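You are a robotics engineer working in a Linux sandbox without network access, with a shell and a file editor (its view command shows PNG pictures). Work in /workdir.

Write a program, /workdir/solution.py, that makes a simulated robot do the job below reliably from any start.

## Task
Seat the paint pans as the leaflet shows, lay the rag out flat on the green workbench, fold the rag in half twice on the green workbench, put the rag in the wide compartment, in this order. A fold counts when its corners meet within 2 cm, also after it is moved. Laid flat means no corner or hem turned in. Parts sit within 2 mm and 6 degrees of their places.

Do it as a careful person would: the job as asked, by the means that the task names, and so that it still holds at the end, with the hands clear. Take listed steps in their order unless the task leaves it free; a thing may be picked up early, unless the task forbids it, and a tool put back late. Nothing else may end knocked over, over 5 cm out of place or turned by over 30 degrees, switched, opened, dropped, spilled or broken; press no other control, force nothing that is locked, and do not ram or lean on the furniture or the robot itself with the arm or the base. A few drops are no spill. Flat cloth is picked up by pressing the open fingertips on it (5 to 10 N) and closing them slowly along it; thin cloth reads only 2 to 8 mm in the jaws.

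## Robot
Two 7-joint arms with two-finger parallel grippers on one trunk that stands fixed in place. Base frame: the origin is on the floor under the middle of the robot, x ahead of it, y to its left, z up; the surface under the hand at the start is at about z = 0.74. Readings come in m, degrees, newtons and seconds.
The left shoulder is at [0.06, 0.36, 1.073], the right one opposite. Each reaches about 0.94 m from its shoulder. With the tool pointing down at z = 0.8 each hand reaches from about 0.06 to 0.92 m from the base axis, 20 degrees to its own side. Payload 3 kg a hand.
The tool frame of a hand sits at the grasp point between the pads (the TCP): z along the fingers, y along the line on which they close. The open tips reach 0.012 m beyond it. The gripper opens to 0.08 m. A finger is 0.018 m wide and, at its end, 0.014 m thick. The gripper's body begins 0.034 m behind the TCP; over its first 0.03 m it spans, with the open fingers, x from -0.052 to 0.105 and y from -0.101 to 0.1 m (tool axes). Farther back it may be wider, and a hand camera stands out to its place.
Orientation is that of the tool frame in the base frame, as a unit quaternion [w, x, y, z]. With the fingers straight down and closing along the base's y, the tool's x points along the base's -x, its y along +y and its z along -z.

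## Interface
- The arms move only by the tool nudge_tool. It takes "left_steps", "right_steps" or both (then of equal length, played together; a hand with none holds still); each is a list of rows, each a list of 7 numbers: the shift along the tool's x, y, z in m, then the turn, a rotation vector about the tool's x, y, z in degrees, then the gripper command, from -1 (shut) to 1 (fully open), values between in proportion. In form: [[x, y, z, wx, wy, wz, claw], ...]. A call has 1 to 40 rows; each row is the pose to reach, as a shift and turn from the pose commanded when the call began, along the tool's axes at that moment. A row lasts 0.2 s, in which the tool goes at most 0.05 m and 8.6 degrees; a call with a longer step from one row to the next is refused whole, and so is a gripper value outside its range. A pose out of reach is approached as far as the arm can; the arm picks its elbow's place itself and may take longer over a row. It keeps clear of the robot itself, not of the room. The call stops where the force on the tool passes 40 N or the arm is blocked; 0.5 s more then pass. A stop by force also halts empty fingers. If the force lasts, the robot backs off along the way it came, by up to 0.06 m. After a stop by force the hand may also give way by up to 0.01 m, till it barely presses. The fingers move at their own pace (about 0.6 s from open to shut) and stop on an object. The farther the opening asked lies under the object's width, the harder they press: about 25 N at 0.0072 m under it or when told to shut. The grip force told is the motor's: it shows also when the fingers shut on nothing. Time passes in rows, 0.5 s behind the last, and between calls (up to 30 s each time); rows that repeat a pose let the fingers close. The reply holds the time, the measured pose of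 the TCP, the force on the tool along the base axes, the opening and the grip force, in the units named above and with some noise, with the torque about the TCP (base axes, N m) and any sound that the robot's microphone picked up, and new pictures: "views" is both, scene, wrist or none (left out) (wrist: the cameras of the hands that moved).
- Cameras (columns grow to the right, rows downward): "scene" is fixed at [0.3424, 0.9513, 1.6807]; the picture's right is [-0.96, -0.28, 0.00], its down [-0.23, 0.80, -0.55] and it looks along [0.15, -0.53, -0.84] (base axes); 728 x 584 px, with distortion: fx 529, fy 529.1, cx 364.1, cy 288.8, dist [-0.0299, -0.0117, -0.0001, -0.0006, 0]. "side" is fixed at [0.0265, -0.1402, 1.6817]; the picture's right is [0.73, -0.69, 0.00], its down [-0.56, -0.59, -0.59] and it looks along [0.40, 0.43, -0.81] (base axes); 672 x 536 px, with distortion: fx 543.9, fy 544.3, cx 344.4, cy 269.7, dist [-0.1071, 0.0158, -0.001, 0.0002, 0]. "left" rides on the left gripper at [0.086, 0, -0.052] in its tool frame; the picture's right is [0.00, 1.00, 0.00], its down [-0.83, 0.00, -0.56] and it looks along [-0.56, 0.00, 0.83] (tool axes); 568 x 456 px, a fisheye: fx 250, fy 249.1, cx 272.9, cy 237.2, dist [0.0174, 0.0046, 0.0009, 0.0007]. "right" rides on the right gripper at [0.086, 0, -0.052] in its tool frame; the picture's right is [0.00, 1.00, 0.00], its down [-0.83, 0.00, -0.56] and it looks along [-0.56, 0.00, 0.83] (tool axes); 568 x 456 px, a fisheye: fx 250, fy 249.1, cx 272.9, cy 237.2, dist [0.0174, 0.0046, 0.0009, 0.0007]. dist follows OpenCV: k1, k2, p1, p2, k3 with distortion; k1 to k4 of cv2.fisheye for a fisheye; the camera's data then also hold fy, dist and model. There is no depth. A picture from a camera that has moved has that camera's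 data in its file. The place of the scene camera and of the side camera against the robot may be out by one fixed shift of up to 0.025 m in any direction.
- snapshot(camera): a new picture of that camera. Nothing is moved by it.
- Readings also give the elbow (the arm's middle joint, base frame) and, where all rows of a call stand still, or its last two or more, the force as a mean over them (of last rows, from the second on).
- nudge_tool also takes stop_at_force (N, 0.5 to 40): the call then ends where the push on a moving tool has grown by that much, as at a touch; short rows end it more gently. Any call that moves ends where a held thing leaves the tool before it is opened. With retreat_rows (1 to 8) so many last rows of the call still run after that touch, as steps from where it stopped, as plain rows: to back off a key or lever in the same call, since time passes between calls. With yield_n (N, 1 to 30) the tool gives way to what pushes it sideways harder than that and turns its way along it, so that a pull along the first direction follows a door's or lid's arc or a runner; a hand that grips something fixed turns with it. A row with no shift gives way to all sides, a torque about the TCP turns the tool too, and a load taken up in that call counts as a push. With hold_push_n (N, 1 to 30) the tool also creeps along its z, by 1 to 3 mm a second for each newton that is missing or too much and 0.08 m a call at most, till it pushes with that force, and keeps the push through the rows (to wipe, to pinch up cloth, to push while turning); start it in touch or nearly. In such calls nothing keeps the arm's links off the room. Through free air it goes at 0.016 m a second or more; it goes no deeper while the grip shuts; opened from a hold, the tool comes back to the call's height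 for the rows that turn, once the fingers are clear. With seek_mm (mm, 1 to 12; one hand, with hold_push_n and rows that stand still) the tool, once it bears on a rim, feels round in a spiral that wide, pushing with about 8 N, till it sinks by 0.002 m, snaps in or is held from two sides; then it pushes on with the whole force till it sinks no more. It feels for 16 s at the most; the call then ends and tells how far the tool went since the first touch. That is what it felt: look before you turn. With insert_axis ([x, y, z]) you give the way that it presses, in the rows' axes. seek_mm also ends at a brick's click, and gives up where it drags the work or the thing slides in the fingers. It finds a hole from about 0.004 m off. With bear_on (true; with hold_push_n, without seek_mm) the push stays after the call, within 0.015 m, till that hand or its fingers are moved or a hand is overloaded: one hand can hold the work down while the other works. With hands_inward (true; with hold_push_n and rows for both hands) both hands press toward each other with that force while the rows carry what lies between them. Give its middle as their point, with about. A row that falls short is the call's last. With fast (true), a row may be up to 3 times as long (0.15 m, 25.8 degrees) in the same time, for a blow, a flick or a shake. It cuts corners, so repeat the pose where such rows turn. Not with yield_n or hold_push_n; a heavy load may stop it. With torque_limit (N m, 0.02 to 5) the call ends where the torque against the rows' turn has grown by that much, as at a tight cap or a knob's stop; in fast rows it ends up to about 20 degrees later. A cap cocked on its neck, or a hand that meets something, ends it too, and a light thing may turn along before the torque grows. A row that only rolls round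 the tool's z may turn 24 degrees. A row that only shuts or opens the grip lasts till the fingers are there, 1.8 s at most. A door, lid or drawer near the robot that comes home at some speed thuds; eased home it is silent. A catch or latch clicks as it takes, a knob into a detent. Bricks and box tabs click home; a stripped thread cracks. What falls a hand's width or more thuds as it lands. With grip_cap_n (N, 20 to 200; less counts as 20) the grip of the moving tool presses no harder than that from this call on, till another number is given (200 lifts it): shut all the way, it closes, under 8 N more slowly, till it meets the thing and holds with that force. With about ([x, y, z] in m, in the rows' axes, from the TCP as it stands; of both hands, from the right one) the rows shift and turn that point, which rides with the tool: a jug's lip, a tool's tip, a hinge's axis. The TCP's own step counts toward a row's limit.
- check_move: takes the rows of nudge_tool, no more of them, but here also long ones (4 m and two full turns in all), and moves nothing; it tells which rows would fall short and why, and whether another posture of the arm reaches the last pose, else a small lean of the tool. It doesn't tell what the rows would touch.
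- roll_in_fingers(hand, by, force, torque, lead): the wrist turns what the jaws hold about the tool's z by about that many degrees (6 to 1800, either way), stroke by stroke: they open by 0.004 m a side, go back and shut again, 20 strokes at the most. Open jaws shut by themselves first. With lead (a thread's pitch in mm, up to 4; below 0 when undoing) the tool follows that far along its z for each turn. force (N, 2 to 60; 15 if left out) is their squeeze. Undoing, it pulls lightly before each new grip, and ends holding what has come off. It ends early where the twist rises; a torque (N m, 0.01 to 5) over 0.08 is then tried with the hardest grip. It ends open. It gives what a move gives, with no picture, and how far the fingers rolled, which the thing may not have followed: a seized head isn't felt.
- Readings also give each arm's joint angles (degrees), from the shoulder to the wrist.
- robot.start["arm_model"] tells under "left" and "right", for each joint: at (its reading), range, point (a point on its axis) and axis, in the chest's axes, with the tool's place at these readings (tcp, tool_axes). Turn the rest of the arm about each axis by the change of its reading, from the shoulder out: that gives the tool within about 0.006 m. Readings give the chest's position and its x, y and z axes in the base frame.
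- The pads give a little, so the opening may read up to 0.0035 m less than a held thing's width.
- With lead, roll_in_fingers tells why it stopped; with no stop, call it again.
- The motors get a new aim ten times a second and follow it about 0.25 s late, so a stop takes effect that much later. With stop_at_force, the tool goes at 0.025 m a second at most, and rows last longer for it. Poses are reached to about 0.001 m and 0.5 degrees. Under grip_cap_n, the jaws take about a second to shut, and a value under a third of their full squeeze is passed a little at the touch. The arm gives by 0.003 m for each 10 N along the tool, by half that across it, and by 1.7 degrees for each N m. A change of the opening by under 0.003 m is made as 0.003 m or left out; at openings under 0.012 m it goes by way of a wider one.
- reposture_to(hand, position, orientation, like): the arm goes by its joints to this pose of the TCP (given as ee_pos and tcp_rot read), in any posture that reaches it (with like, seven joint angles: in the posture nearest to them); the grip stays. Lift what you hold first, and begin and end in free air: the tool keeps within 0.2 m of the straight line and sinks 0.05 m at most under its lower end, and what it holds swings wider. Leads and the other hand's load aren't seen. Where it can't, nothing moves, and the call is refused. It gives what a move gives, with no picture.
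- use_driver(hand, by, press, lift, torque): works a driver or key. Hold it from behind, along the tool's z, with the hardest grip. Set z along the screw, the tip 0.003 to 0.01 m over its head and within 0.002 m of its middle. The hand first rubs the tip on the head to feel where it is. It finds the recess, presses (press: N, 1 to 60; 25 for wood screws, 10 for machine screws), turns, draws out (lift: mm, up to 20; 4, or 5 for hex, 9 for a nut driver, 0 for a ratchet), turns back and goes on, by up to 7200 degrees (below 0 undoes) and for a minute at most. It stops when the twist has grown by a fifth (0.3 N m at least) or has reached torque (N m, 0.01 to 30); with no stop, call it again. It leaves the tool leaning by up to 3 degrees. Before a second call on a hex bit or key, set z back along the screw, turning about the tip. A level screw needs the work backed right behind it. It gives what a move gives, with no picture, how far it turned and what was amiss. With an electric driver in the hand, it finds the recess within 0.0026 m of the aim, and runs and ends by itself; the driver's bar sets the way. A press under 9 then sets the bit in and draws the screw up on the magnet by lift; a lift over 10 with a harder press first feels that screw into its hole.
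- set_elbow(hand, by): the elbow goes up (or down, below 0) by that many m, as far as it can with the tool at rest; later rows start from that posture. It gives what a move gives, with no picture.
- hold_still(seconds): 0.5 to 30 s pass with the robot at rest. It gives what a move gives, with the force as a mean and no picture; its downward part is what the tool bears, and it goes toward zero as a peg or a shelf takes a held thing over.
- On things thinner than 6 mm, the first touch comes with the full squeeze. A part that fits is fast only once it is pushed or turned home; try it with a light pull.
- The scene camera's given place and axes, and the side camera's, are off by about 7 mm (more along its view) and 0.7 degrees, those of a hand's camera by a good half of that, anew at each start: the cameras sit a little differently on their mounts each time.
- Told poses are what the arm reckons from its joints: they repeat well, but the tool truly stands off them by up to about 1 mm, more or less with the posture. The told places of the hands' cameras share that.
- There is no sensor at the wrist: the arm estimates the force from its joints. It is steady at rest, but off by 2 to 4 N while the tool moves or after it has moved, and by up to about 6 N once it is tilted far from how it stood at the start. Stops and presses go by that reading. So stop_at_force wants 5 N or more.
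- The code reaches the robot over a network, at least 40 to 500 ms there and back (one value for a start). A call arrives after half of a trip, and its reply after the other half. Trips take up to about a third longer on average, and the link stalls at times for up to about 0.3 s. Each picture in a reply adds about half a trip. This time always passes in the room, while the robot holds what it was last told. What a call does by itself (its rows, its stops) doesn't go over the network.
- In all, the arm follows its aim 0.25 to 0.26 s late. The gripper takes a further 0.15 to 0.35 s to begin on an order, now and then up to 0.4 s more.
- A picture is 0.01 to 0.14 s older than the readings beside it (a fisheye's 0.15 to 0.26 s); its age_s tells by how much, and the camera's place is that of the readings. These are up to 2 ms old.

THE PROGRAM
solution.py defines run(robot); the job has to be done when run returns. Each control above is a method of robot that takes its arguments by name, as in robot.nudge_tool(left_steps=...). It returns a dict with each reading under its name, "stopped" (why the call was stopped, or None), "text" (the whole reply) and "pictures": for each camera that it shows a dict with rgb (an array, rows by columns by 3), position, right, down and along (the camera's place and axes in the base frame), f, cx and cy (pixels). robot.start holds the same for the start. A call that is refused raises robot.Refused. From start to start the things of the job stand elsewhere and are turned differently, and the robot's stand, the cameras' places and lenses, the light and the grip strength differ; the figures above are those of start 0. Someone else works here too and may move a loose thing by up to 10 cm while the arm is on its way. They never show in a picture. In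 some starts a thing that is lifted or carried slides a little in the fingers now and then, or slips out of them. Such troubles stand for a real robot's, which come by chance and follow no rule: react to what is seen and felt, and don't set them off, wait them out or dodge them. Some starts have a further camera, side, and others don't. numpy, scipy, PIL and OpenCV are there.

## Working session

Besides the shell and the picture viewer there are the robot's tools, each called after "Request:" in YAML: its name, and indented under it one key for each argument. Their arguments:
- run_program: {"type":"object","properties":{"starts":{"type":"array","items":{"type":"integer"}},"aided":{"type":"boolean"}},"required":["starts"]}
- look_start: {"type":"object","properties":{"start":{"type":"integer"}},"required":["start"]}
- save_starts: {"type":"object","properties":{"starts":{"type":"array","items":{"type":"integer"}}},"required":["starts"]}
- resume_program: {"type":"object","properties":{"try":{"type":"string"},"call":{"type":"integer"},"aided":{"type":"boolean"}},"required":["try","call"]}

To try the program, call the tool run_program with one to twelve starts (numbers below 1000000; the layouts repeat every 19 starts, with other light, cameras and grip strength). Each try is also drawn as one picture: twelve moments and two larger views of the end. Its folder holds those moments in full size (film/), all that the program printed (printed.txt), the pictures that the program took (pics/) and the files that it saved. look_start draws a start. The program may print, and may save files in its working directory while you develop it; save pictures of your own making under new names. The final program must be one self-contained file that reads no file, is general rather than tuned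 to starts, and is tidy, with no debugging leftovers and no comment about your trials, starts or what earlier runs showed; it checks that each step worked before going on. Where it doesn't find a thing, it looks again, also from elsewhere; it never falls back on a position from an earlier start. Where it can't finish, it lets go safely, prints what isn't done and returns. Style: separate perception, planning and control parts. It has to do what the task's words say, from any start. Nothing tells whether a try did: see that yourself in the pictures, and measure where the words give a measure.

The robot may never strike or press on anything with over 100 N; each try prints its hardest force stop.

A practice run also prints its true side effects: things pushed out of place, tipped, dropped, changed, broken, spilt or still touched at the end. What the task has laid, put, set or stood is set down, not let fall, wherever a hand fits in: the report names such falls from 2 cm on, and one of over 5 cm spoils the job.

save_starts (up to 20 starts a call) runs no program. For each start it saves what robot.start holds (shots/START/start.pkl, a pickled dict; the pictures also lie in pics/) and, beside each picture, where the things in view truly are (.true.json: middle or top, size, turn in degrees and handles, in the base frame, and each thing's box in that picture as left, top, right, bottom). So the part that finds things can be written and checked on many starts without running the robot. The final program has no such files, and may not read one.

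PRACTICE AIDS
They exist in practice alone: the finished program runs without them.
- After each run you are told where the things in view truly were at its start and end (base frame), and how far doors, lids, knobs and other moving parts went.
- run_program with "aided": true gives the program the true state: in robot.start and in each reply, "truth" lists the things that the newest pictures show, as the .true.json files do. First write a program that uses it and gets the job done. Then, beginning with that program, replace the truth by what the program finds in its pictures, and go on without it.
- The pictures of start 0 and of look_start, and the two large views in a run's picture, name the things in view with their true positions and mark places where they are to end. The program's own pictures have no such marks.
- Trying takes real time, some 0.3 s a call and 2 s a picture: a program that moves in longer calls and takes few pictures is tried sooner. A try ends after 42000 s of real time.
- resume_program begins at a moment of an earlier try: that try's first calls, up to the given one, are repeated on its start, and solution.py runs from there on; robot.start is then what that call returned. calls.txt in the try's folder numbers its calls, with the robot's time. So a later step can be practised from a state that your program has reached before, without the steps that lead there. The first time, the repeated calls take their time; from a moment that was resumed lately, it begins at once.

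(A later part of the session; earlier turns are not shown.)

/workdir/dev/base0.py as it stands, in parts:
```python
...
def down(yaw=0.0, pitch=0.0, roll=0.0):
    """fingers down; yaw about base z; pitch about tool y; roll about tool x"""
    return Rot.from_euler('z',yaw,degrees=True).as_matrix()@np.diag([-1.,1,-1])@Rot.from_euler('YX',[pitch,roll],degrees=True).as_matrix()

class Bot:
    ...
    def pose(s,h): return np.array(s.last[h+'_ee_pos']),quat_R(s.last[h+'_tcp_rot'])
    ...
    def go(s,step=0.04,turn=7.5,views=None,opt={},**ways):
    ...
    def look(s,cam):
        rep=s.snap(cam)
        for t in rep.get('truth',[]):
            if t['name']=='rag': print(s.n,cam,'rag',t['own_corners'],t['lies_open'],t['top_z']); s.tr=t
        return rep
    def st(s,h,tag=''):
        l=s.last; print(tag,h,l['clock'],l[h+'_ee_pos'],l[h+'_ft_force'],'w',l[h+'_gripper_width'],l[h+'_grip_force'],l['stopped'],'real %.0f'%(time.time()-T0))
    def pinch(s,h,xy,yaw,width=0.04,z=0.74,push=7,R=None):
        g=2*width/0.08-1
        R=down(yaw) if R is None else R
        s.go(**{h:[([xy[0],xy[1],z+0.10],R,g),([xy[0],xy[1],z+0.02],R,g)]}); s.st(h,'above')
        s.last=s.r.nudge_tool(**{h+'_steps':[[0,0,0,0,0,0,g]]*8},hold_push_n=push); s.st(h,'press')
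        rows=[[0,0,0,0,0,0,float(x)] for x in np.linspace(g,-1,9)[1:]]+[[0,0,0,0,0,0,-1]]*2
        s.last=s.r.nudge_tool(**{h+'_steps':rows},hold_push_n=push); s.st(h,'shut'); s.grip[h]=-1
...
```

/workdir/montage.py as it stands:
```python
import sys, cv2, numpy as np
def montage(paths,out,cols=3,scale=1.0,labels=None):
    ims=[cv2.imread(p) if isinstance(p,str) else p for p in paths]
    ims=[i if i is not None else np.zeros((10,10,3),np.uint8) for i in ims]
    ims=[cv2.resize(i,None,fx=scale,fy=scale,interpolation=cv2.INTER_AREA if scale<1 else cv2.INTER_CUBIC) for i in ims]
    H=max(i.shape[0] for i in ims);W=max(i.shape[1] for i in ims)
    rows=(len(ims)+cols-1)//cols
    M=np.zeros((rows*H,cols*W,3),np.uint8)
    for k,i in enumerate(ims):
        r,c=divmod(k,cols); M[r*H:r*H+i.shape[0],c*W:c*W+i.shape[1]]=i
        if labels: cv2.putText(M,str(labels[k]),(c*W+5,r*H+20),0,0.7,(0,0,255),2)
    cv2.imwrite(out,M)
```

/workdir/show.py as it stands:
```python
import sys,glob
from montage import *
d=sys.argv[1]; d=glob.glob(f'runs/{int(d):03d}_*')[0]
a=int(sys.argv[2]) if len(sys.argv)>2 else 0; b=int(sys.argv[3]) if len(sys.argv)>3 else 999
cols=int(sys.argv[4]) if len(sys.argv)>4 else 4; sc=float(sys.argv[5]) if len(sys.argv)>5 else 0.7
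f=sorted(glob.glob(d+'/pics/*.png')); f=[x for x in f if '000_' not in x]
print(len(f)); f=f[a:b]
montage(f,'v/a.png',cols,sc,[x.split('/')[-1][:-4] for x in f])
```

View /workdir/v/a.png

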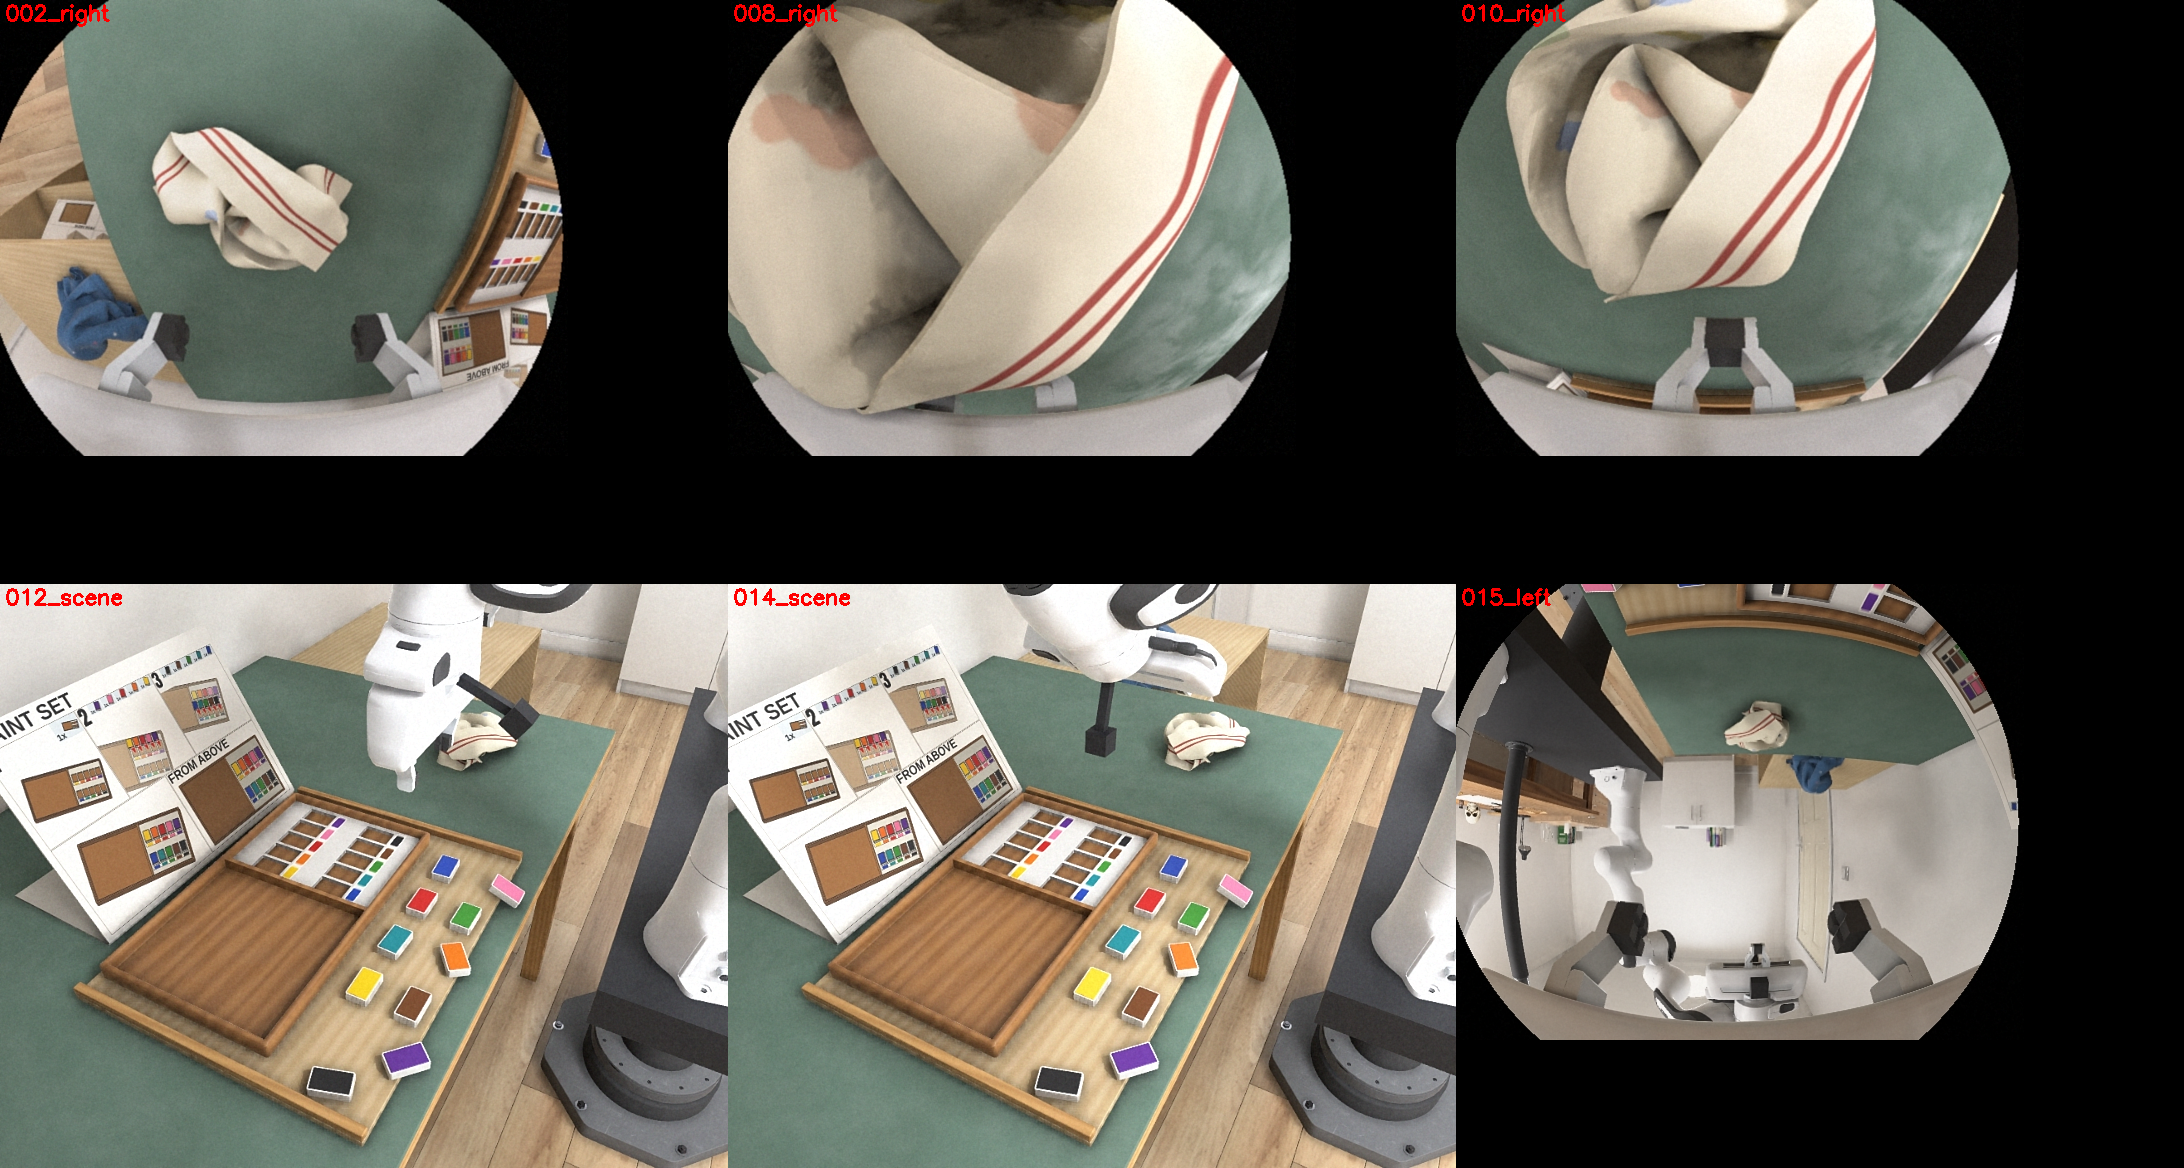

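```bash
cd /workdir && cat > dev/e2.py <<'E'
def run(robot):
    b=Bot(robot)
    b.go(left=[([0.45,0.42,1.0],down(-90,-40))],right=[([0.5,0.02,0.92],down())]); b.look('right')
    c=np.array(b.tr['own_corners'])
    b.pinch('right',c[3,:2]+[0,0.025],0,0.05); b.look('right')
    for i in range(2):
        b.last=robot.hold_still(seconds=0.7); b.st('right','still')
    p,R=b.pose('right')
    b.go(right=[(p+[0,0,0.05],)],step=0.02); b.st('right','lift'); b.look('right')
    b.go(right=[([0.5,0.05,1.0],)],step=0.03); b.st('right','lift'); b.look('left')
    b.go(right=[([0.5,0.05,1.22],)],left=[([0.45,0.36,1.05],down(-90,-60))],step=0.03); b.st('right','lift'); b.look('left'); b.look('right');b.look('side')
    b.last=robot.hold_still(seconds=2); b.look('left'); b.st('right')
    b.go(right=[(None,down(-60))]);b.look('left')
E
cat dev/base0.py dev/e2.py > solution.py
```

```text
(no output)
```

Request:
run_program:
  starts: [1]
  aided: true

```text
start 1: the program ran to its end; ended at 28 s after 20 calls; force stops 0; side effects: paint rag is still touched; picture: runs/004_start1/film.png
truly, at the start (base frame, m): yellow paint pan middle [0.408, 0.63, 0.756], turned 1.0 degrees; orange paint pan middle [0.33, 0.54, 0.756], turned 36.0 degrees; red paint pan middle [0.408, 0.466, 0.756], turned 0.0 degrees; pink paint pan middle [0.315, 0.387, 0.755], turned 90.0 degrees; purple paint pan middle [0.321, 0.699, 0.756], turned -43.0 degrees; blue paint pan middle [0.408, 0.384, 0.756], turned 3.0 degrees; teal paint pan middle [0.408, 0.548, 0.756], turned -3.0 degrees; green paint pan middle [0.345, 0.466, 0.756], turned -1.0 degrees; brown paint pan middle [0.345, 0.63, 0.756], turned 0.0 degrees; black paint pan middle [0.377, 0.76, 0.756],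 turned 108.0 degrees; rag middle [0.515, 0.011, 0.767], its own corners [[0.563, 0.024, 0.741], [0.497, 0.104, 0.741], [0.566, 0.063, 0.797], [0.497, -0.11, 0.741]], 21% lying open; green workbench top [0.707, 0.518, 0.74], turned 90.0 degrees; wide compartment top [0.577, 0.641, 0.755], turned 90.0 degrees; paint board middle [0.515, 0.548, 0.75], turned -90.0 degrees; sketch box middle [0.577, 0.548, 0.761], turned -90.0 degrees
truly, at the end (base frame, m): yellow paint pan middle [0.408, 0.63, 0.756], turned 1.0 degrees; orange paint pan middle [0.33, 0.54, 0.756], turned 36.0 degrees; red paint pan middle [0.408, 0.466, 0.756], turned 0.0 degrees; pink paint pan middle [0.315, 0.387, 0.755], turned 90.0 degrees; purple paint pan middle [0.321, 0.699, 0.756], turned -43.0 degrees; blue paint pan middle [0.408, 0.384, 0.756], turned 3.0 degrees; teal paint pan middle [0.408, 0.548, 0.756], turned -3.0 degrees; green paint pan middle [0.345, 0.466, 0.756], turned -1.0 degrees; brown paint pan middle [0.345, 0.63, 0.756], turned 0.0 degrees; black paint pan middle [0.377, 0.76, 0.756], turned 108.0 degrees; rag middle [0.503, 0.052, 1.058], its own corners [[0.524, -0.017, 0.981], [0.471, 0.04, 0.86], [0.537, 0.063, 1.004], [0.492, 0.044, 1.194]], 14% lying open; green workbench top [0.707, 0.518, 0.74], turned 90.0 degrees; wide compartment top [0.577, 0.641, 0.755], turned 90.0 degrees; sketch box middle [0.577, 0.548, 0.761], turned -90.0 degrees; paint board middle [0.515, 0.548, 0.75], turned -90.0 degrees
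1 right rag [[0.563, 0.024, 0.741], [0.497, 0.104, 0.741], [0.566, 0.063, 0.797], [0.497, -0.11, 0.741]] 0.21 0.803
above right 5.2 [0.4963, -0.0848, 0.7605] [-1.5, -1.5, 0.2] w 0.0502 0.1 None real 4
press right 7.5 [0.4968, -0.0845, 0.7545] [-1.2, -1.9, 6.4] w 0.0502 0.0 None real 9
shut right 12.5 [0.4973, -0.0841, 0.7546] [0.4, -1.1, 6.8] w 0.0025 36.3 None real 20
2 right rag [[0.563, 0.024, 0.741], [0.497, 0.104, 0.741], [0.563, 0.057, 0.798], [0.496, -0.097, 0.741]] 0.22 0.802
still right 14.0 [0.4973, -0.0841, 0.7546] [0.6, -1.1, 6.7] w 0.0025 35.7 None real 24
still right 15.3 [0.4973, -0.0841, 0.7546] [0.5, -1.1, 6.7] w 0.0025 35.9 None real 26
lift right 16.6 [0.496, -0.0851, 0.8008] [0.2, -1.1, -1.3] w 0.0025 36.7 None real 28
3 right rag [[0.563, 0.024, 0.741], [0.496, 0.104, 0.741], [0.545, 0.065, 0.8], [0.497, -0.096, 0.776]] 0.22 0.818
lift right 19.2 [0.5003, 0.051, 0.9994] [0.1, -2.2, -0.6] w 0.0025 36.1 None real 34
4 left rag [[0.574, 0.036, 0.763], [0.495, 0.102, 0.741], [0.489, 0.149, 0.792], [0.501, 0.039, 0.975]] 0.13 1.016
lift right 21.6 [0.4991, 0.0498, 1.22] [0.0, -0.6, -1.4] w 0.0025 36.4 None real 40
5 left rag [[0.564, 0.039, 0.981], [0.489, 0.017, 0.86], [0.514, 0.098, 1.008], [0.5, 0.038, 1.196]] 0.14 1.237
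6 right rag [[0.562, 0.039, 0.981], [0.493, 0.018, 0.86], [0.502, 0.102, 1.006], [0.5, 0.038, 1.196]] 0.13 1.237
7 side rag [[0.568, 0.041, 0.982], [0.503, 0.021, 0.86], [0.498, 0.113, 1.006], [0.5, 0.038, 1.196]] 0.14 1.237
8 left rag [[0.566, 0.037, 0.981], [0.494, 0.02, 0.86], [0.505, 0.105, 1.006], [0.5, 0.038, 1.196]] 0.14 1.237
 right 24.8 [0.499, 0.0496, 1.2204] [-0.1, -0.5, -1.5] w 0.0025 35.8 None real 48
9 left rag [[0.521, -0.018, 0.981], [0.472, 0.04, 0.859], [0.535, 0.059, 1.004], [0.492, 0.044, 1.194]] 0.14 1.236
```

```bash
cd /workdir; python3 show.py 4 1 9 4 0.8
```

```text
9
```

View /workdir/v/a.png

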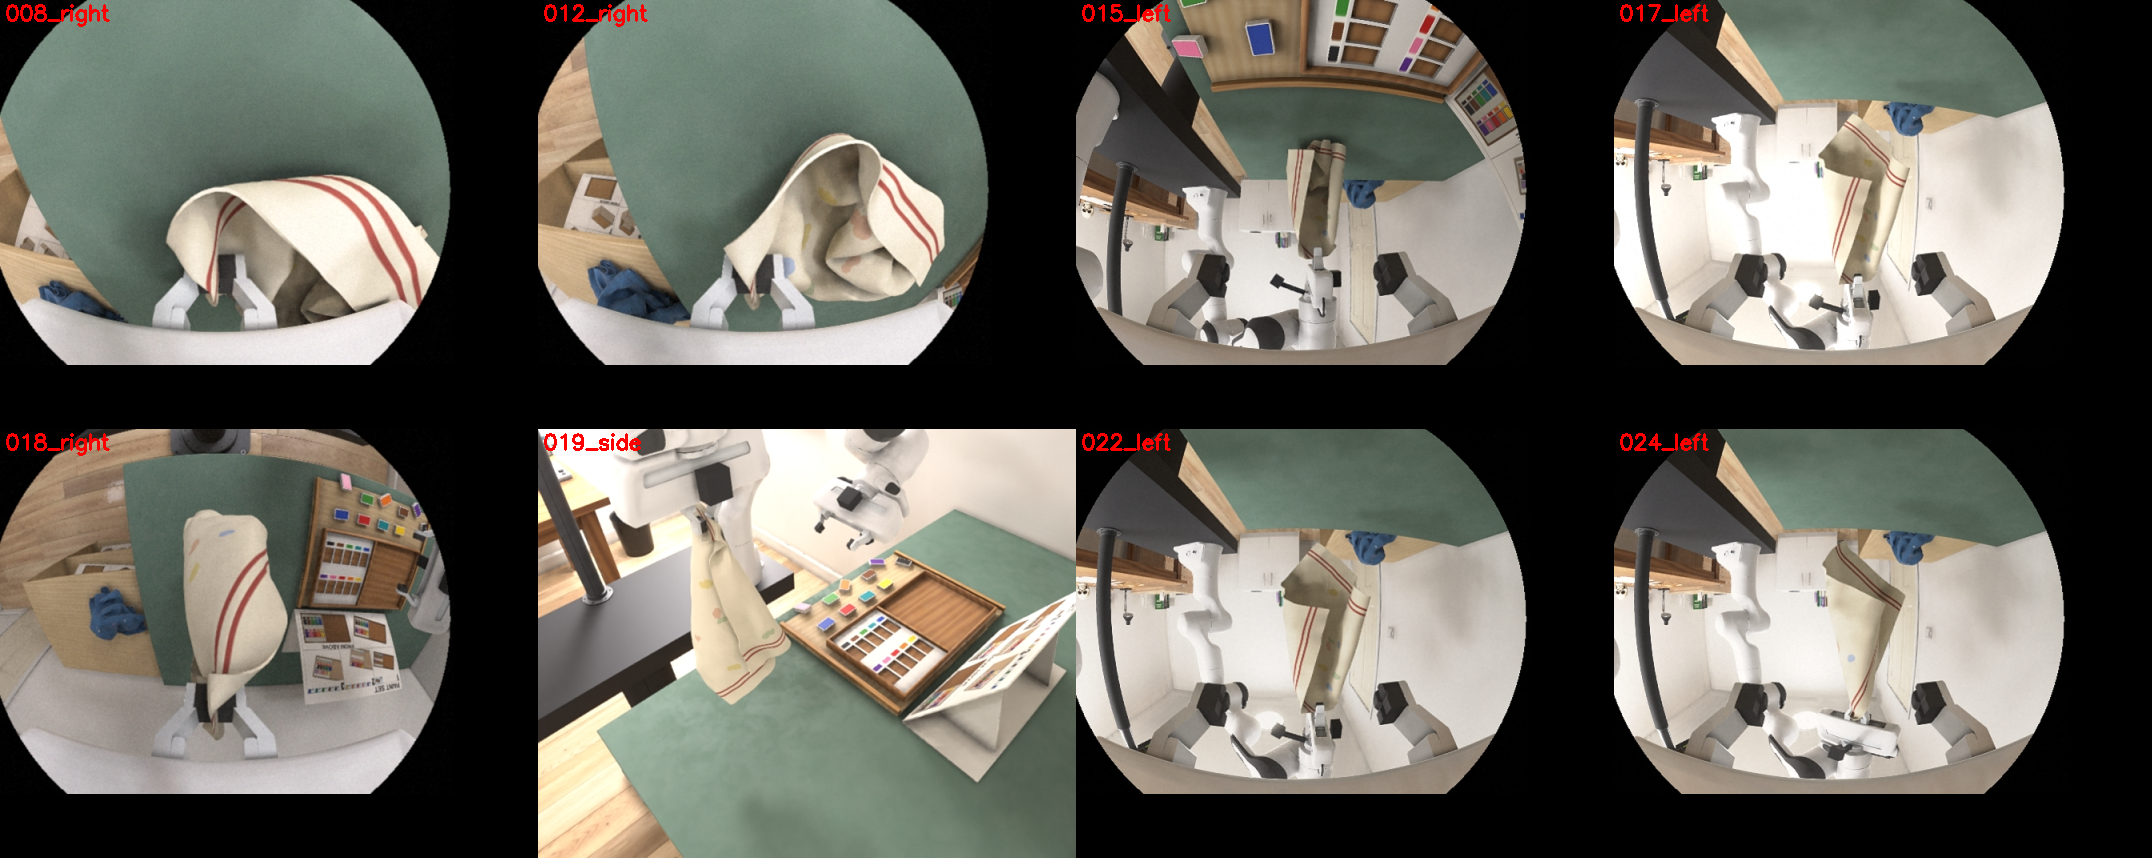

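```bash
cd /workdir && cat > dev/e2.py <<'E'
def run(robot):
    b=Bot(robot); b.grip['right']=-1
    b.go(right=[([0.5,0.2,1.14],down(0))],left=[([0.4,0.55,1.05],down(0,0))],step=0.03); b.st('right')
    b.go(right=[([0.5,0.2,1.10],),([0.5,0.05,0.88],),([0.5,-0.14,0.78],)],step=0.025); b.st('right')
    b.go(left=[([0.5,0.2,1.0],down(-60,0))]); b.look('left'); b.look('right'); b.look('side')
E
cat dev/base0.py dev/e2.py > solution.py
```

```text
(no output)
```

Request:
resume_program:
  try: "004_start1"
  call: 19
  aided: true

```text
start 1: the program ran to its end; ended at 40 s after 7 calls; force stops 0; side effects: paint rag is still touched; picture: runs/005_start1/film.png
truly, at the start (base frame, m): yellow paint pan middle [0.408, 0.63, 0.756], turned 1.0 degrees; orange paint pan middle [0.33, 0.54, 0.756], turned 36.0 degrees; red paint pan middle [0.408, 0.466, 0.756], turned 0.0 degrees; pink paint pan middle [0.315, 0.387, 0.755], turned 90.0 degrees; purple paint pan middle [0.321, 0.699, 0.756], turned -43.0 degrees; blue paint pan middle [0.408, 0.384, 0.756], turned 3.0 degrees; teal paint pan middle [0.408, 0.548, 0.756], turned -3.0 degrees; green paint pan middle [0.345, 0.466, 0.756], turned -1.0 degrees; brown paint pan middle [0.345, 0.63, 0.756], turned 0.0 degrees; black paint pan middle [0.377, 0.76, 0.756], turned 108.0 degrees; rag middle [0.515, 0.011, 0.767], its own corners [[0.563, 0.024, 0.741], [0.497, 0.104, 0.741], [0.566, 0.063, 0.797], [0.497, -0.11, 0.741]], 21% lying open; green workbench top [0.707, 0.518, 0.74], turned 90.0 degrees; wide compartment top [0.577, 0.641, 0.755], turned 90.0 degrees; paint board middle [0.515, 0.548, 0.75], turned -90.0 degrees; sketch box middle [0.577, 0.548, 0.761], turned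 -90.0 degrees
truly, at the end (base frame, m): yellow paint pan middle [0.408, 0.63, 0.756], turned 1.0 degrees; orange paint pan middle [0.33, 0.54, 0.756], turned 36.0 degrees; red paint pan middle [0.408, 0.466, 0.756], turned 0.0 degrees; pink paint pan middle [0.315, 0.387, 0.755], turned 90.0 degrees; purple paint pan middle [0.321, 0.699, 0.756], turned -43.0 degrees; blue paint pan middle [0.408, 0.384, 0.756], turned 3.0 degrees; teal paint pan middle [0.408, 0.548, 0.756], turned -3.0 degrees; green paint pan middle [0.345, 0.466, 0.756], turned -1.0 degrees; brown paint pan middle [0.345, 0.63, 0.756], turned 0.0 degrees; black paint pan middle [0.377, 0.76, 0.756], turned 108.0 degrees; rag middle [0.495, -0.007, 0.754], its own corners [[0.591, 0.088, 0.741], [0.499, 0.132, 0.744], [0.432, 0.078, 0.744], [0.504, -0.148, 0.753]], 38% lying open; green workbench top [0.707, 0.518, 0.74], turned 90.0 degrees; wide compartment top [0.577, 0.641, 0.755], turned 90.0 degrees; blue t-shirt middle [0.765, -0.329, 0.735], its own corners (two of the hem, then the upper outer ends) [[0.77, -0.248, 0.702], [0.788, -0.324, 0.701], [0.667, -0.345, 0.701], [0.838, -0.268, 0.703]], the middle of its top edge [0.712, -0.421, 0.702], 17% lying open; sketch box middle [0.577, 0.548, 0.761], turned -90.0 degrees; paint board middle [0.515, 0.548, 0.75], turned -90.0 degrees
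 right 30.8 [0.5015, 0.1998, 1.1401] [-0.7, -1.7, -1.2] w 0.0025 36.2 None real 55
 right 36.5 [0.5005, -0.1389, 0.78] [0.2, -0.3, 0.3] w 0.0025 35.9 None real 69
1 left rag [[0.591, 0.088, 0.741], [0.499, 0.132, 0.744], [0.432, 0.078, 0.744], [0.504, -0.149, 0.753]] 0.38 0.796
2 right rag [[0.591, 0.088, 0.741], [0.499, 0.132, 0.744], [0.432, 0.078, 0.744], [0.504, -0.148, 0.753]] 0.38 0.796
3 side rag [[0.591, 0.088, 0.741], [0.499, 0.132, 0.744], [0.432, 0.078, 0.744], [0.504, -0.148, 0.753]] 0.38 0.796
```

```bash
cd /workdir; ls runs/005*/pics; cat runs/005*/calls.txt | tail -8; python3 show.py 5 0 9 3 0.9
```

```text
031_left.json
031_left.png
032_right.json
032_right.png
033_side.json
033_side.png
19 27.4 s nudge_tool
20 30.8 s nudge_tool
21 35.4 s nudge_tool
22 36.5 s nudge_tool
23 39.1 s nudge_tool
24 39.2 s snapshot
25 39.4 s snapshot
26 39.6 s snapshot
3
```

View /workdir/v/a.png

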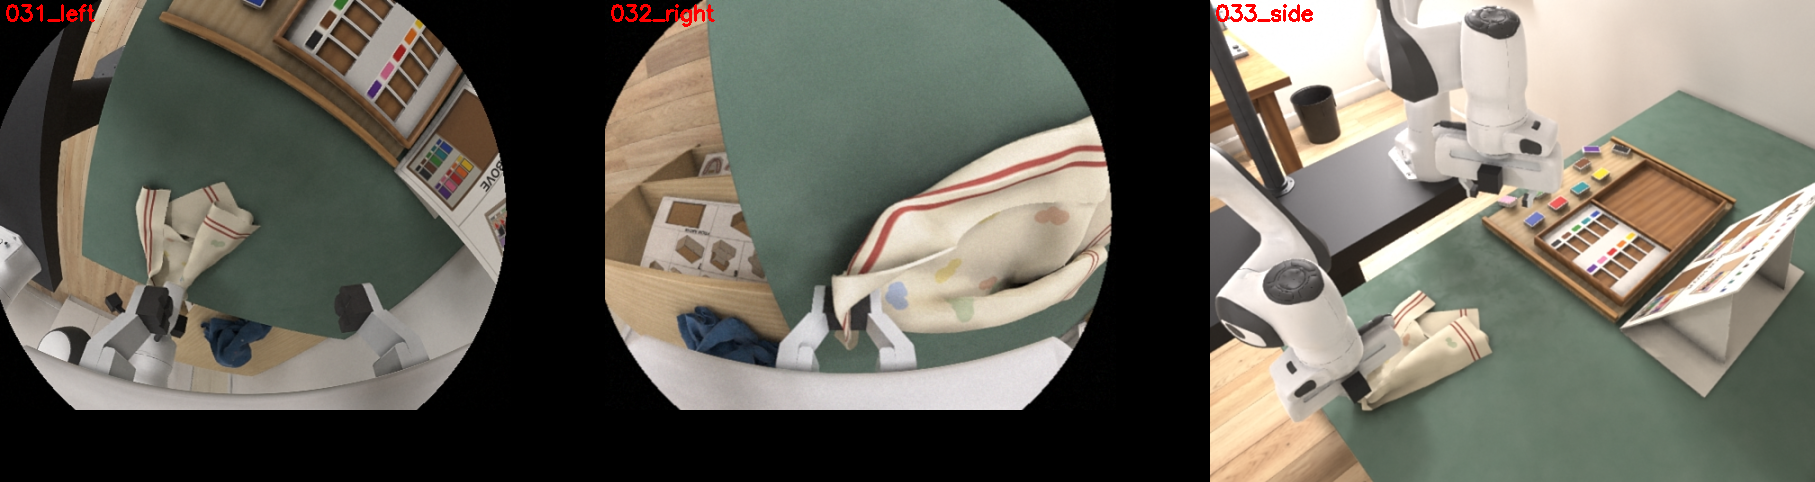

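```bash
cd /workdir && cat > dev/e2.py <<'E'
def run(robot):
    b=Bot(robot); b.grip['right']=-1
    b.go(right=[([0.5,-0.14,0.78],down(70))],left=[([0.43,0.10,0.95],down(-70))]); b.look('left')
    c=np.array(b.tr['own_corners'])
    u=c[3,:2]-c[2,:2]; u/=np.linalg.norm(u); n=np.array([u[1],-u[0]])
    print(u,n)
    yaw=np.degrees(np.arctan2(u[1],u[0]))
    b.pinch('left',c[2,:2]+0.018*u+0.028*n,yaw,0.04); b.look('left')
    b.go(left=[([0.45,0.12,0.85],),([0.68,0.14,1.05],down(-90))],right=[([0.5,-0.08,0.85],),([0.68,-0.06,1.05],down(90))],step=0.025); b.st('left'); b.look('left');b.look('side')
    b.go(left=[([0.68,0.14,1.0],),([0.56,0.14,0.86],),([0.38,0.14,0.77],)],right=[([0.68,-0.06,1.0],),([0.56,-0.06,0.86],),([0.38,-0.06,0.77],)],step=0.025); b.st('left'); b.look('left');b.look('right')
    b.go(left=[(None,None,0)],right=[(None,None,0)])
    b.go(left=[([0.38,0.14,0.85],),([0.4,0.4,1.0],down())],right=[([0.38,-0.06,0.85],),([0.55,0.04,0.95],down())]); b.look('right'); b.look('side')
E
cat dev/base0.py dev/e2.py > solution.py
```

```text
(no output)
```

Request:
resume_program:
  try: "005_start1"
  call: 23
  aided: true

```text
start 1: the program ran to its end; ended at 71 s after 16 calls; force stops 0; side effects: none; picture: runs/006_start1/film.png
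truly, at the start (base frame, m): yellow paint pan middle [0.408, 0.63, 0.756], turned 1.0 degrees; orange paint pan middle [0.33, 0.54, 0.756], turned 36.0 degrees; red paint pan middle [0.408, 0.466, 0.756], turned 0.0 degrees; pink paint pan middle [0.315, 0.387, 0.755], turned 90.0 degrees; purple paint pan middle [0.321, 0.699, 0.756], turned -43.0 degrees; blue paint pan middle [0.408, 0.384, 0.756], turned 3.0 degrees; teal paint pan middle [0.408, 0.548, 0.756], turned -3.0 degrees; green paint pan middle [0.345, 0.466, 0.756], turned -1.0 degrees; brown paint pan middle [0.345, 0.63, 0.756], turned 0.0 degrees; black paint pan middle [0.377, 0.76, 0.756], turned 108.0 degrees; rag middle [0.515, 0.011, 0.767], its own corners [[0.563, 0.024, 0.741], [0.497, 0.104, 0.741], [0.566, 0.063, 0.797], [0.497, -0.11, 0.741]], 21% lying open; green workbench top [0.707, 0.518, 0.74], turned 90.0 degrees; wide compartment top [0.577, 0.641, 0.755], turned 90.0 degrees; paint board middle [0.515, 0.548, 0.75], turned -90.0 degrees; sketch box middle [0.577, 0.548, 0.761], turned -90.0 degrees
truly, at the end (base frame, m): yellow paint pan middle [0.408, 0.63, 0.756], turned 1.0 degrees; orange paint pan middle [0.33, 0.54, 0.756], turned 36.0 degrees; red paint pan middle [0.408, 0.466, 0.756], turned 0.0 degrees; pink paint pan middle [0.315, 0.387, 0.755], turned 90.0 degrees; purple paint pan middle [0.321, 0.699, 0.756], turned -43.0 degrees; blue paint pan middle [0.408, 0.384, 0.756], turned 3.0 degrees; teal paint pan middle [0.408, 0.548, 0.756], turned -3.0 degrees; green paint pan middle [0.345, 0.466, 0.756], turned -1.0 degrees; brown paint pan middle [0.345, 0.63, 0.756], turned 0.0 degrees; black paint pan middle [0.377, 0.76, 0.756], turned 108.0 degrees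; rag middle [0.482, 0.03, 0.748], its own corners [[0.584, 0.019, 0.752], [0.623, 0.12, 0.743], [0.314, 0.125, 0.752], [0.486, -0.005, 0.788]], 45% lying open; green workbench top [0.707, 0.518, 0.74], turned 90.0 degrees; wide compartment top [0.577, 0.641, 0.755], turned 90.0 degrees; paint board middle [0.515, 0.548, 0.75], turned -90.0 degrees; sketch box middle [0.577, 0.548, 0.761], turned -90.0 degrees
1 left rag [[0.591, 0.082, 0.743], [0.5, 0.129, 0.744], [0.408, 0.047, 0.759], [0.51, -0.14, 0.753]] 0.4 0.803
[ 0.47885213 -0.87789557] [-0.87789557 -0.47885213]
above left 43.8 [0.3914, 0.0183, 0.7596] [-0.6, 1.1, -0.4] w 0.0397 0.0 None real 46
press left 46.0 [0.3923, 0.0178, 0.7556] [-2.0, 2.5, 6.4] w 0.0397 0.0 None real 51
shut left 54.1 [0.3923, 0.0173, 0.7557] [-0.5, 0.3, 7.0] w 0.0032 4.4 None real 68
2 left rag [[0.58, 0.083, 0.741], [0.487, 0.124, 0.743], [0.386, 0.031, 0.741], [0.509, -0.14, 0.752]] 0.38 0.801
 left 58.9 [0.6798, 0.1411, 1.0472] [-0.2, -2.1, -2.2] w 0.0021 35.7 None real 82
3 left rag [[0.719, -0.019, 0.807], [0.7, 0.117, 0.755], [0.681, 0.154, 1.03], [0.689, -0.054, 1.019]] 0.1 1.067
4 side rag [[0.718, -0.014, 0.807], [0.685, 0.119, 0.753], [0.681, 0.154, 1.03], [0.688, -0.054, 1.019]] 0.09 1.067
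 left 63.9 [0.3825, 0.1399, 0.7684] [-1.4, -5.8, -0.8] w 0.0021 36.3 None real 96
5 left rag [[0.602, 0.025, 0.754], [0.648, 0.129, 0.743], [0.383, 0.153, 0.751], [0.4, -0.057, 0.755]] 0.5 0.786
6 right rag [[0.602, 0.025, 0.754], [0.648, 0.129, 0.743], [0.383, 0.153, 0.751], [0.401, -0.057, 0.755]] 0.5 0.786
7 right rag [[0.584, 0.019, 0.752], [0.623, 0.12, 0.743], [0.314, 0.125, 0.752], [0.486, -0.005, 0.788]] 0.45 0.788
8 side rag [[0.584, 0.019, 0.752], [0.623, 0.12, 0.743], [0.314, 0.125, 0.752], [0.486, -0.005, 0.788]] 0.45 0.788
```

```bash
cd /workdir; python3 show.py 6 0 9 4 0.8
```

```text
8
```

View /workdir/v/a.png

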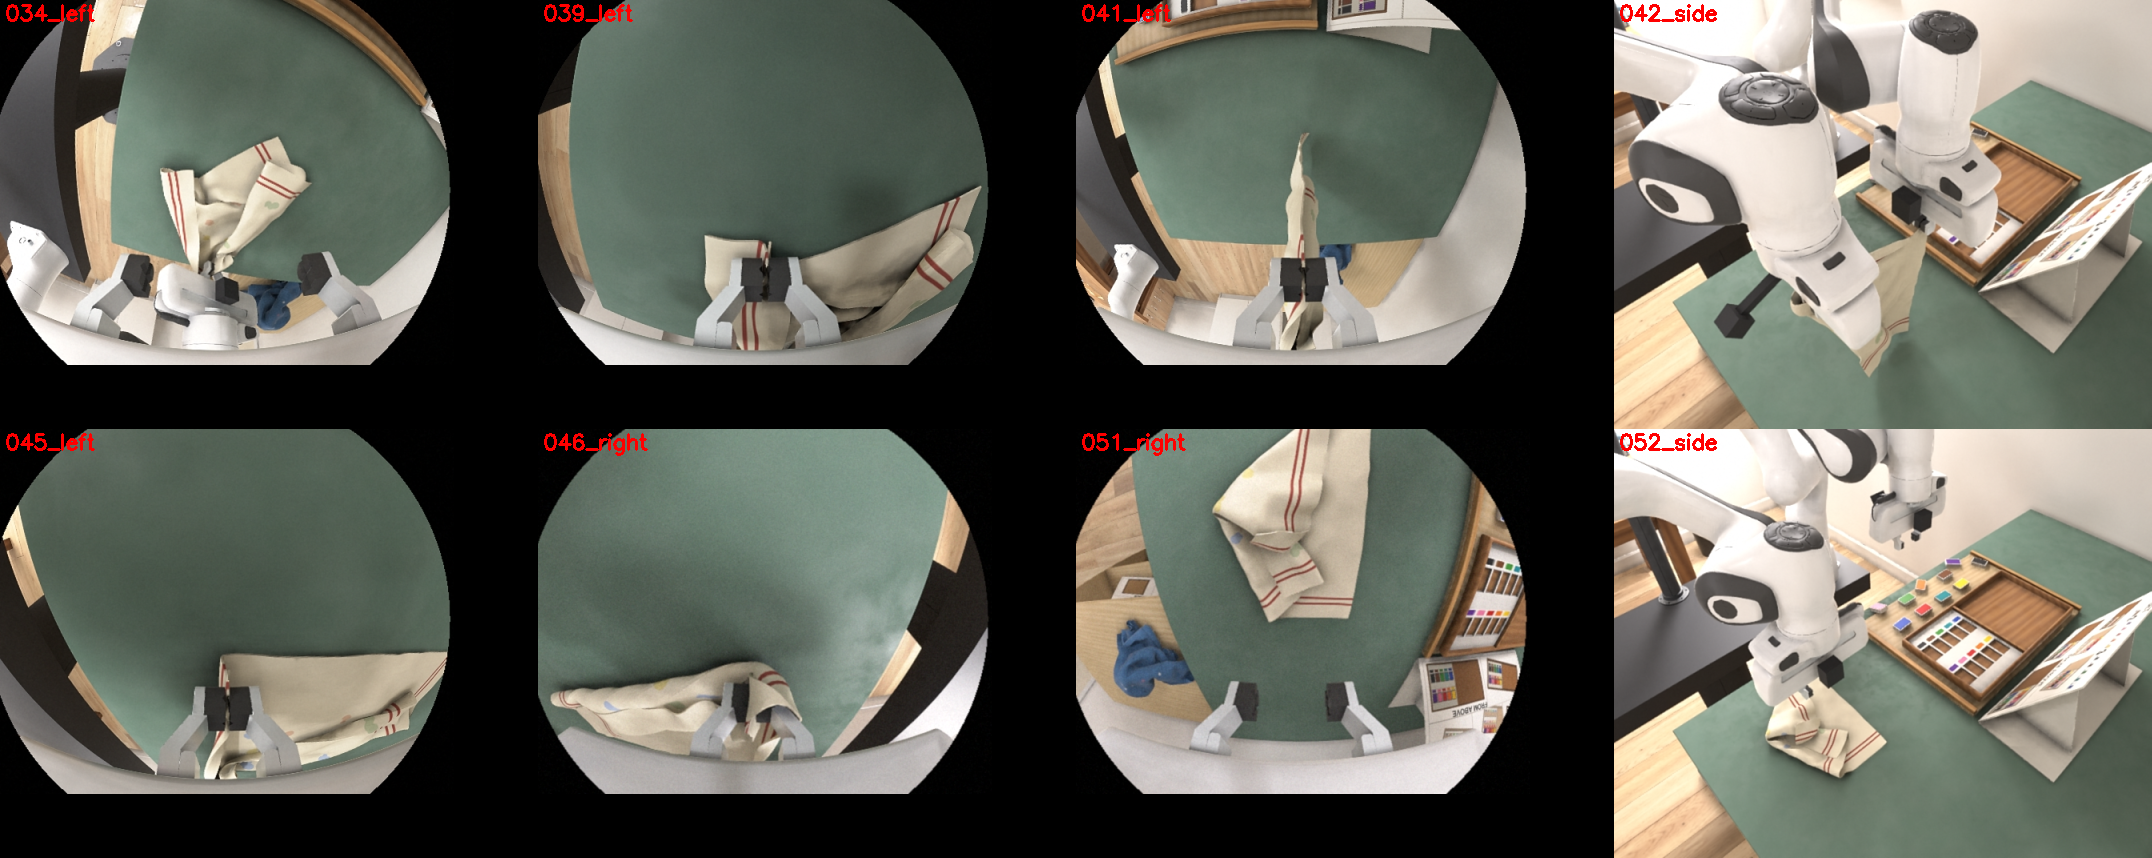

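```bash
cd /workdir && cat >> dev/base0.py <<'E'
def cpinch(b,h,c,other,inward,a=0.018,d=0.028,w=0.04):
    """pinch corner c, hem runs to other; closing across the hem"""
    u=other[:2]-c[:2]; u/=np.linalg.norm(u); n=np.array([u[1],-u[0]])
    if n@(inward[:2]-c[:2])<0: n=-n
    yaw=np.degrees(np.arctan2(u[1],u[0]))
    if h=='left' and yaw>60: yaw-=360
    if h=='right' and yaw<-60: yaw+=360
    xy=c[:2]+a*u+d*n
    b.pinch(h,xy,yaw,w)
    return xy,yaw
def both(b,pts,half,step=0.025,yaw=0,**kw):
    """pts: list of (x,y,z[,yaw]) of the middle"""
    L=[];R=[]
    for p in pts:
        yw=p[3] if len(p)>3 else yaw
        v=np.array([-np.sin(np.radians(yw)),np.cos(np.radians(yw)),0])*half
        L.append((np.array(p[:3])+v,down(yw-90)));R.append((np.array(p[:3])-v,down(yw+90)))
    b.go(left=L,right=R,step=step,**kw)
E
cat > dev/e2.py <<'E'
def run(robot):
    b=Bot(robot); b.look('right')
    c=np.array(b.tr['own_corners']); m=np.array(b.tr['centre'])
    b.go(right=[([0.65,0.05,0.95],down(180))])
    x1,y1=cpinch(b,'right',c[1],c[2],m)
    b.go(left=[([0.3,0.14,0.9],down(0))])
    x2,y2=cpinch(b,'left',c[2],c[1],m)
    half=np.linalg.norm(x1-x2)/2; mid=(x1+x2)/2
    print(half,mid,y1,y2)
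    both(b,[(*mid,0.80,90),(*mid,1.0,90)]+[(0.5,0.06,1.08,y) for y in range(80,-1,-8)]+[(0.70,0.05,1.08,0)],half-0.003); b.st('left');b.st('right'); b.look('left')
    both(b,[(0.70,0.05,1.02),(0.58,0.05,0.86),(0.42,0.05,0.78),(0.39,0.05,0.758)],half-0.003); b.st('left');b.st('right'); b.look('left'); b.look('right')
    b.go(left=[(None,None,0)],right=[(None,None,0)]); b.look('left')
    both(b,[(0.39,0.05,0.85)],half); b.look('left')
    b.go(left=[([0.4,0.4,1.0],down())],right=[([0.55,0.04,0.98],down(0,15))]); b.look('right'); b.look('side')
E
cat dev/base0.py dev/e2.py > solution.py
```

```text
(no output)
```

Request:
resume_program:
  try: "006_start1"
  call: 37
  aided: true

```text
start 1: the program ran to its end; ended at 121 s after 25 calls; force stops 0; side effects: none; picture: runs/007_start1/film.png
truly, at the start (base frame, m): yellow paint pan middle [0.408, 0.63, 0.756], turned 1.0 degrees; orange paint pan middle [0.33, 0.54, 0.756], turned 36.0 degrees; red paint pan middle [0.408, 0.466, 0.756], turned 0.0 degrees; pink paint pan middle [0.315, 0.387, 0.755], turned 90.0 degrees; purple paint pan middle [0.321, 0.699, 0.756], turned -43.0 degrees; blue paint pan middle [0.408, 0.384, 0.756], turned 3.0 degrees; teal paint pan middle [0.408, 0.548, 0.756], turned -3.0 degrees; green paint pan middle [0.345, 0.466, 0.756], turned -1.0 degrees; brown paint pan middle [0.345, 0.63, 0.756], turned 0.0 degrees; black paint pan middle [0.377, 0.76, 0.756], turned 108.0 degrees; rag middle [0.515, 0.011, 0.767], its own corners [[0.563, 0.024, 0.741], [0.497, 0.104, 0.741], [0.566, 0.063, 0.797], [0.497, -0.11, 0.741]], 21% lying open; green workbench top [0.707, 0.518, 0.74], turned 90.0 degrees; wide compartment top [0.577, 0.641, 0.755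], turned 90.0 degrees; paint board middle [0.515, 0.548, 0.75], turned -90.0 degrees; sketch box middle [0.577, 0.548, 0.761], turned -90.0 degrees
truly, at the end (base frame, m): yellow paint pan middle [0.408, 0.63, 0.756], turned 1.0 degrees; orange paint pan middle [0.33, 0.54, 0.756], turned 36.0 degrees; red paint pan middle [0.408, 0.466, 0.756], turned 0.0 degrees; pink paint pan middle [0.315, 0.387, 0.755], turned 90.0 degrees; purple paint pan middle [0.321, 0.699, 0.756], turned -43.0 degrees; blue paint pan middle [0.408, 0.384, 0.756], turned 3.0 degrees; teal paint pan middle [0.408, 0.548, 0.756], turned -3.0 degrees; green paint pan middle [0.345, 0.466, 0.756], turned -1.0 degrees; brown paint pan middle [0.345, 0.63, 0.756], turned 0.0 degrees; black paint pan middle [0.377, 0.76, 0.756], turned 108.0 degrees; rag middle [0.506, 0.044, 0.742], its own corners [[0.654, -0.117, 0.741], [0.405, -0.107, 0.749], [0.405, 0.2, 0.753], [0.658, 0.198, 0.741]], 89% lying open; green workbench top [0.707, 0.518, 0.74], turned 90.0 degrees; wide compartment top [0.577, 0.641, 0.755], turned 90.0 degrees; paint board middle [0.515, 0.548, 0.75], turned -90.0 degrees; sketch box middle [0.577, 0.548, 0.761], turned -90.0 degrees
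1 right rag [[0.584, 0.019, 0.752], [0.623, 0.12, 0.743], [0.314, 0.125, 0.752], [0.486, -0.005, 0.788]] 0.45 0.788
above right 79.0 [0.6049, 0.0941, 0.7598] [0.0, -0.8, -0.7] w 0.0397 0.0 None real 117
press right 81.3 [0.6053, 0.0943, 0.7543] [-0.5, -1.0, 7.2] w 0.0397 0.5 None real 121
shut right 84.5 [0.6055, 0.0939, 0.7542] [-0.6, -0.9, 7.2] w 0.0023 35.9 None real 128
above left 88.9 [0.3321, 0.0963, 0.7599] [0.2, 1.6, 0.9] w 0.0401 0.0 None real 138
press left 91.1 [0.3322, 0.0958, 0.7542] [-1.7, 1.3, 6.9] w 0.0401 0.0 None real 142
shut left 95.3 [0.3326, 0.0958, 0.7543] [-1.1, 0.2, 7.1] w 0.0023 35.9 None real 153
0.13652022521340046 [0.46804698 0.09450366] 179.07296473022782 -0.9270352697721892
 left 107.6 [0.6993, 0.183, 1.0799] [0.8, 0.5, -1.2] w 0.0023 36.0 None real 188
 right 107.6 [0.7002, -0.0842, 1.0796] [0.3, -0.6, -1.5] w 0.0023 36.0 None real 188
2 left rag [[0.724, -0.109, 0.797], [0.707, -0.106, 1.051], [0.711, 0.203, 1.057], [0.718, 0.194, 0.802]] 0.11 1.082
 left 113.3 [0.39, 0.1829, 0.7579] [1.1, 2.0, 0.0] w 0.0023 35.9 None real 209
 right 113.3 [0.3902, -0.0837, 0.7586] [-1.0, -1.8, 1.0] w 0.0023 35.5 None real 209
3 left rag [[0.654, -0.117, 0.741], [0.405, -0.106, 0.742], [0.405, 0.202, 0.743], [0.658, 0.198, 0.741]] 0.86 0.761
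4 right rag [[0.654, -0.117, 0.741], [0.405, -0.106, 0.742], [0.405, 0.202, 0.743], [0.658, 0.198, 0.741]] 0.86 0.76
5 left rag [[0.654, -0.117, 0.741], [0.405, -0.107, 0.749], [0.405, 0.2, 0.753], [0.658, 0.198, 0.741]] 0.89 0.753
6 left rag [[0.654, -0.117, 0.741], [0.405, -0.107, 0.749], [0.405, 0.2, 0.753], [0.658, 0.198, 0.741]] 0.89 0.753
7 right rag [[0.654, -0.117, 0.741], [0.405, -0.107, 0.749], [0.405, 0.2, 0.753], [0.658, 0.198, 0.741]] 0.89 0.753
8 side rag [[0.654, -0.117, 0.741], [0.405, -0.107, 0.749], [0.405, 0.2, 0.753], [0.658, 0.198, 0.741]] 0.89 0.753
```

```bash
cd /workdir; tail -4 runs/006*/calls.txt; tail -1 runs/007*/calls.txt; python3 show.py 7 0 9 4 0.8
```

```text
36 66.9 s nudge_tool
37 70.7 s nudge_tool
38 70.8 s snapshot
39 71.0 s snapshot
62 121.2 s snapshot
8
```

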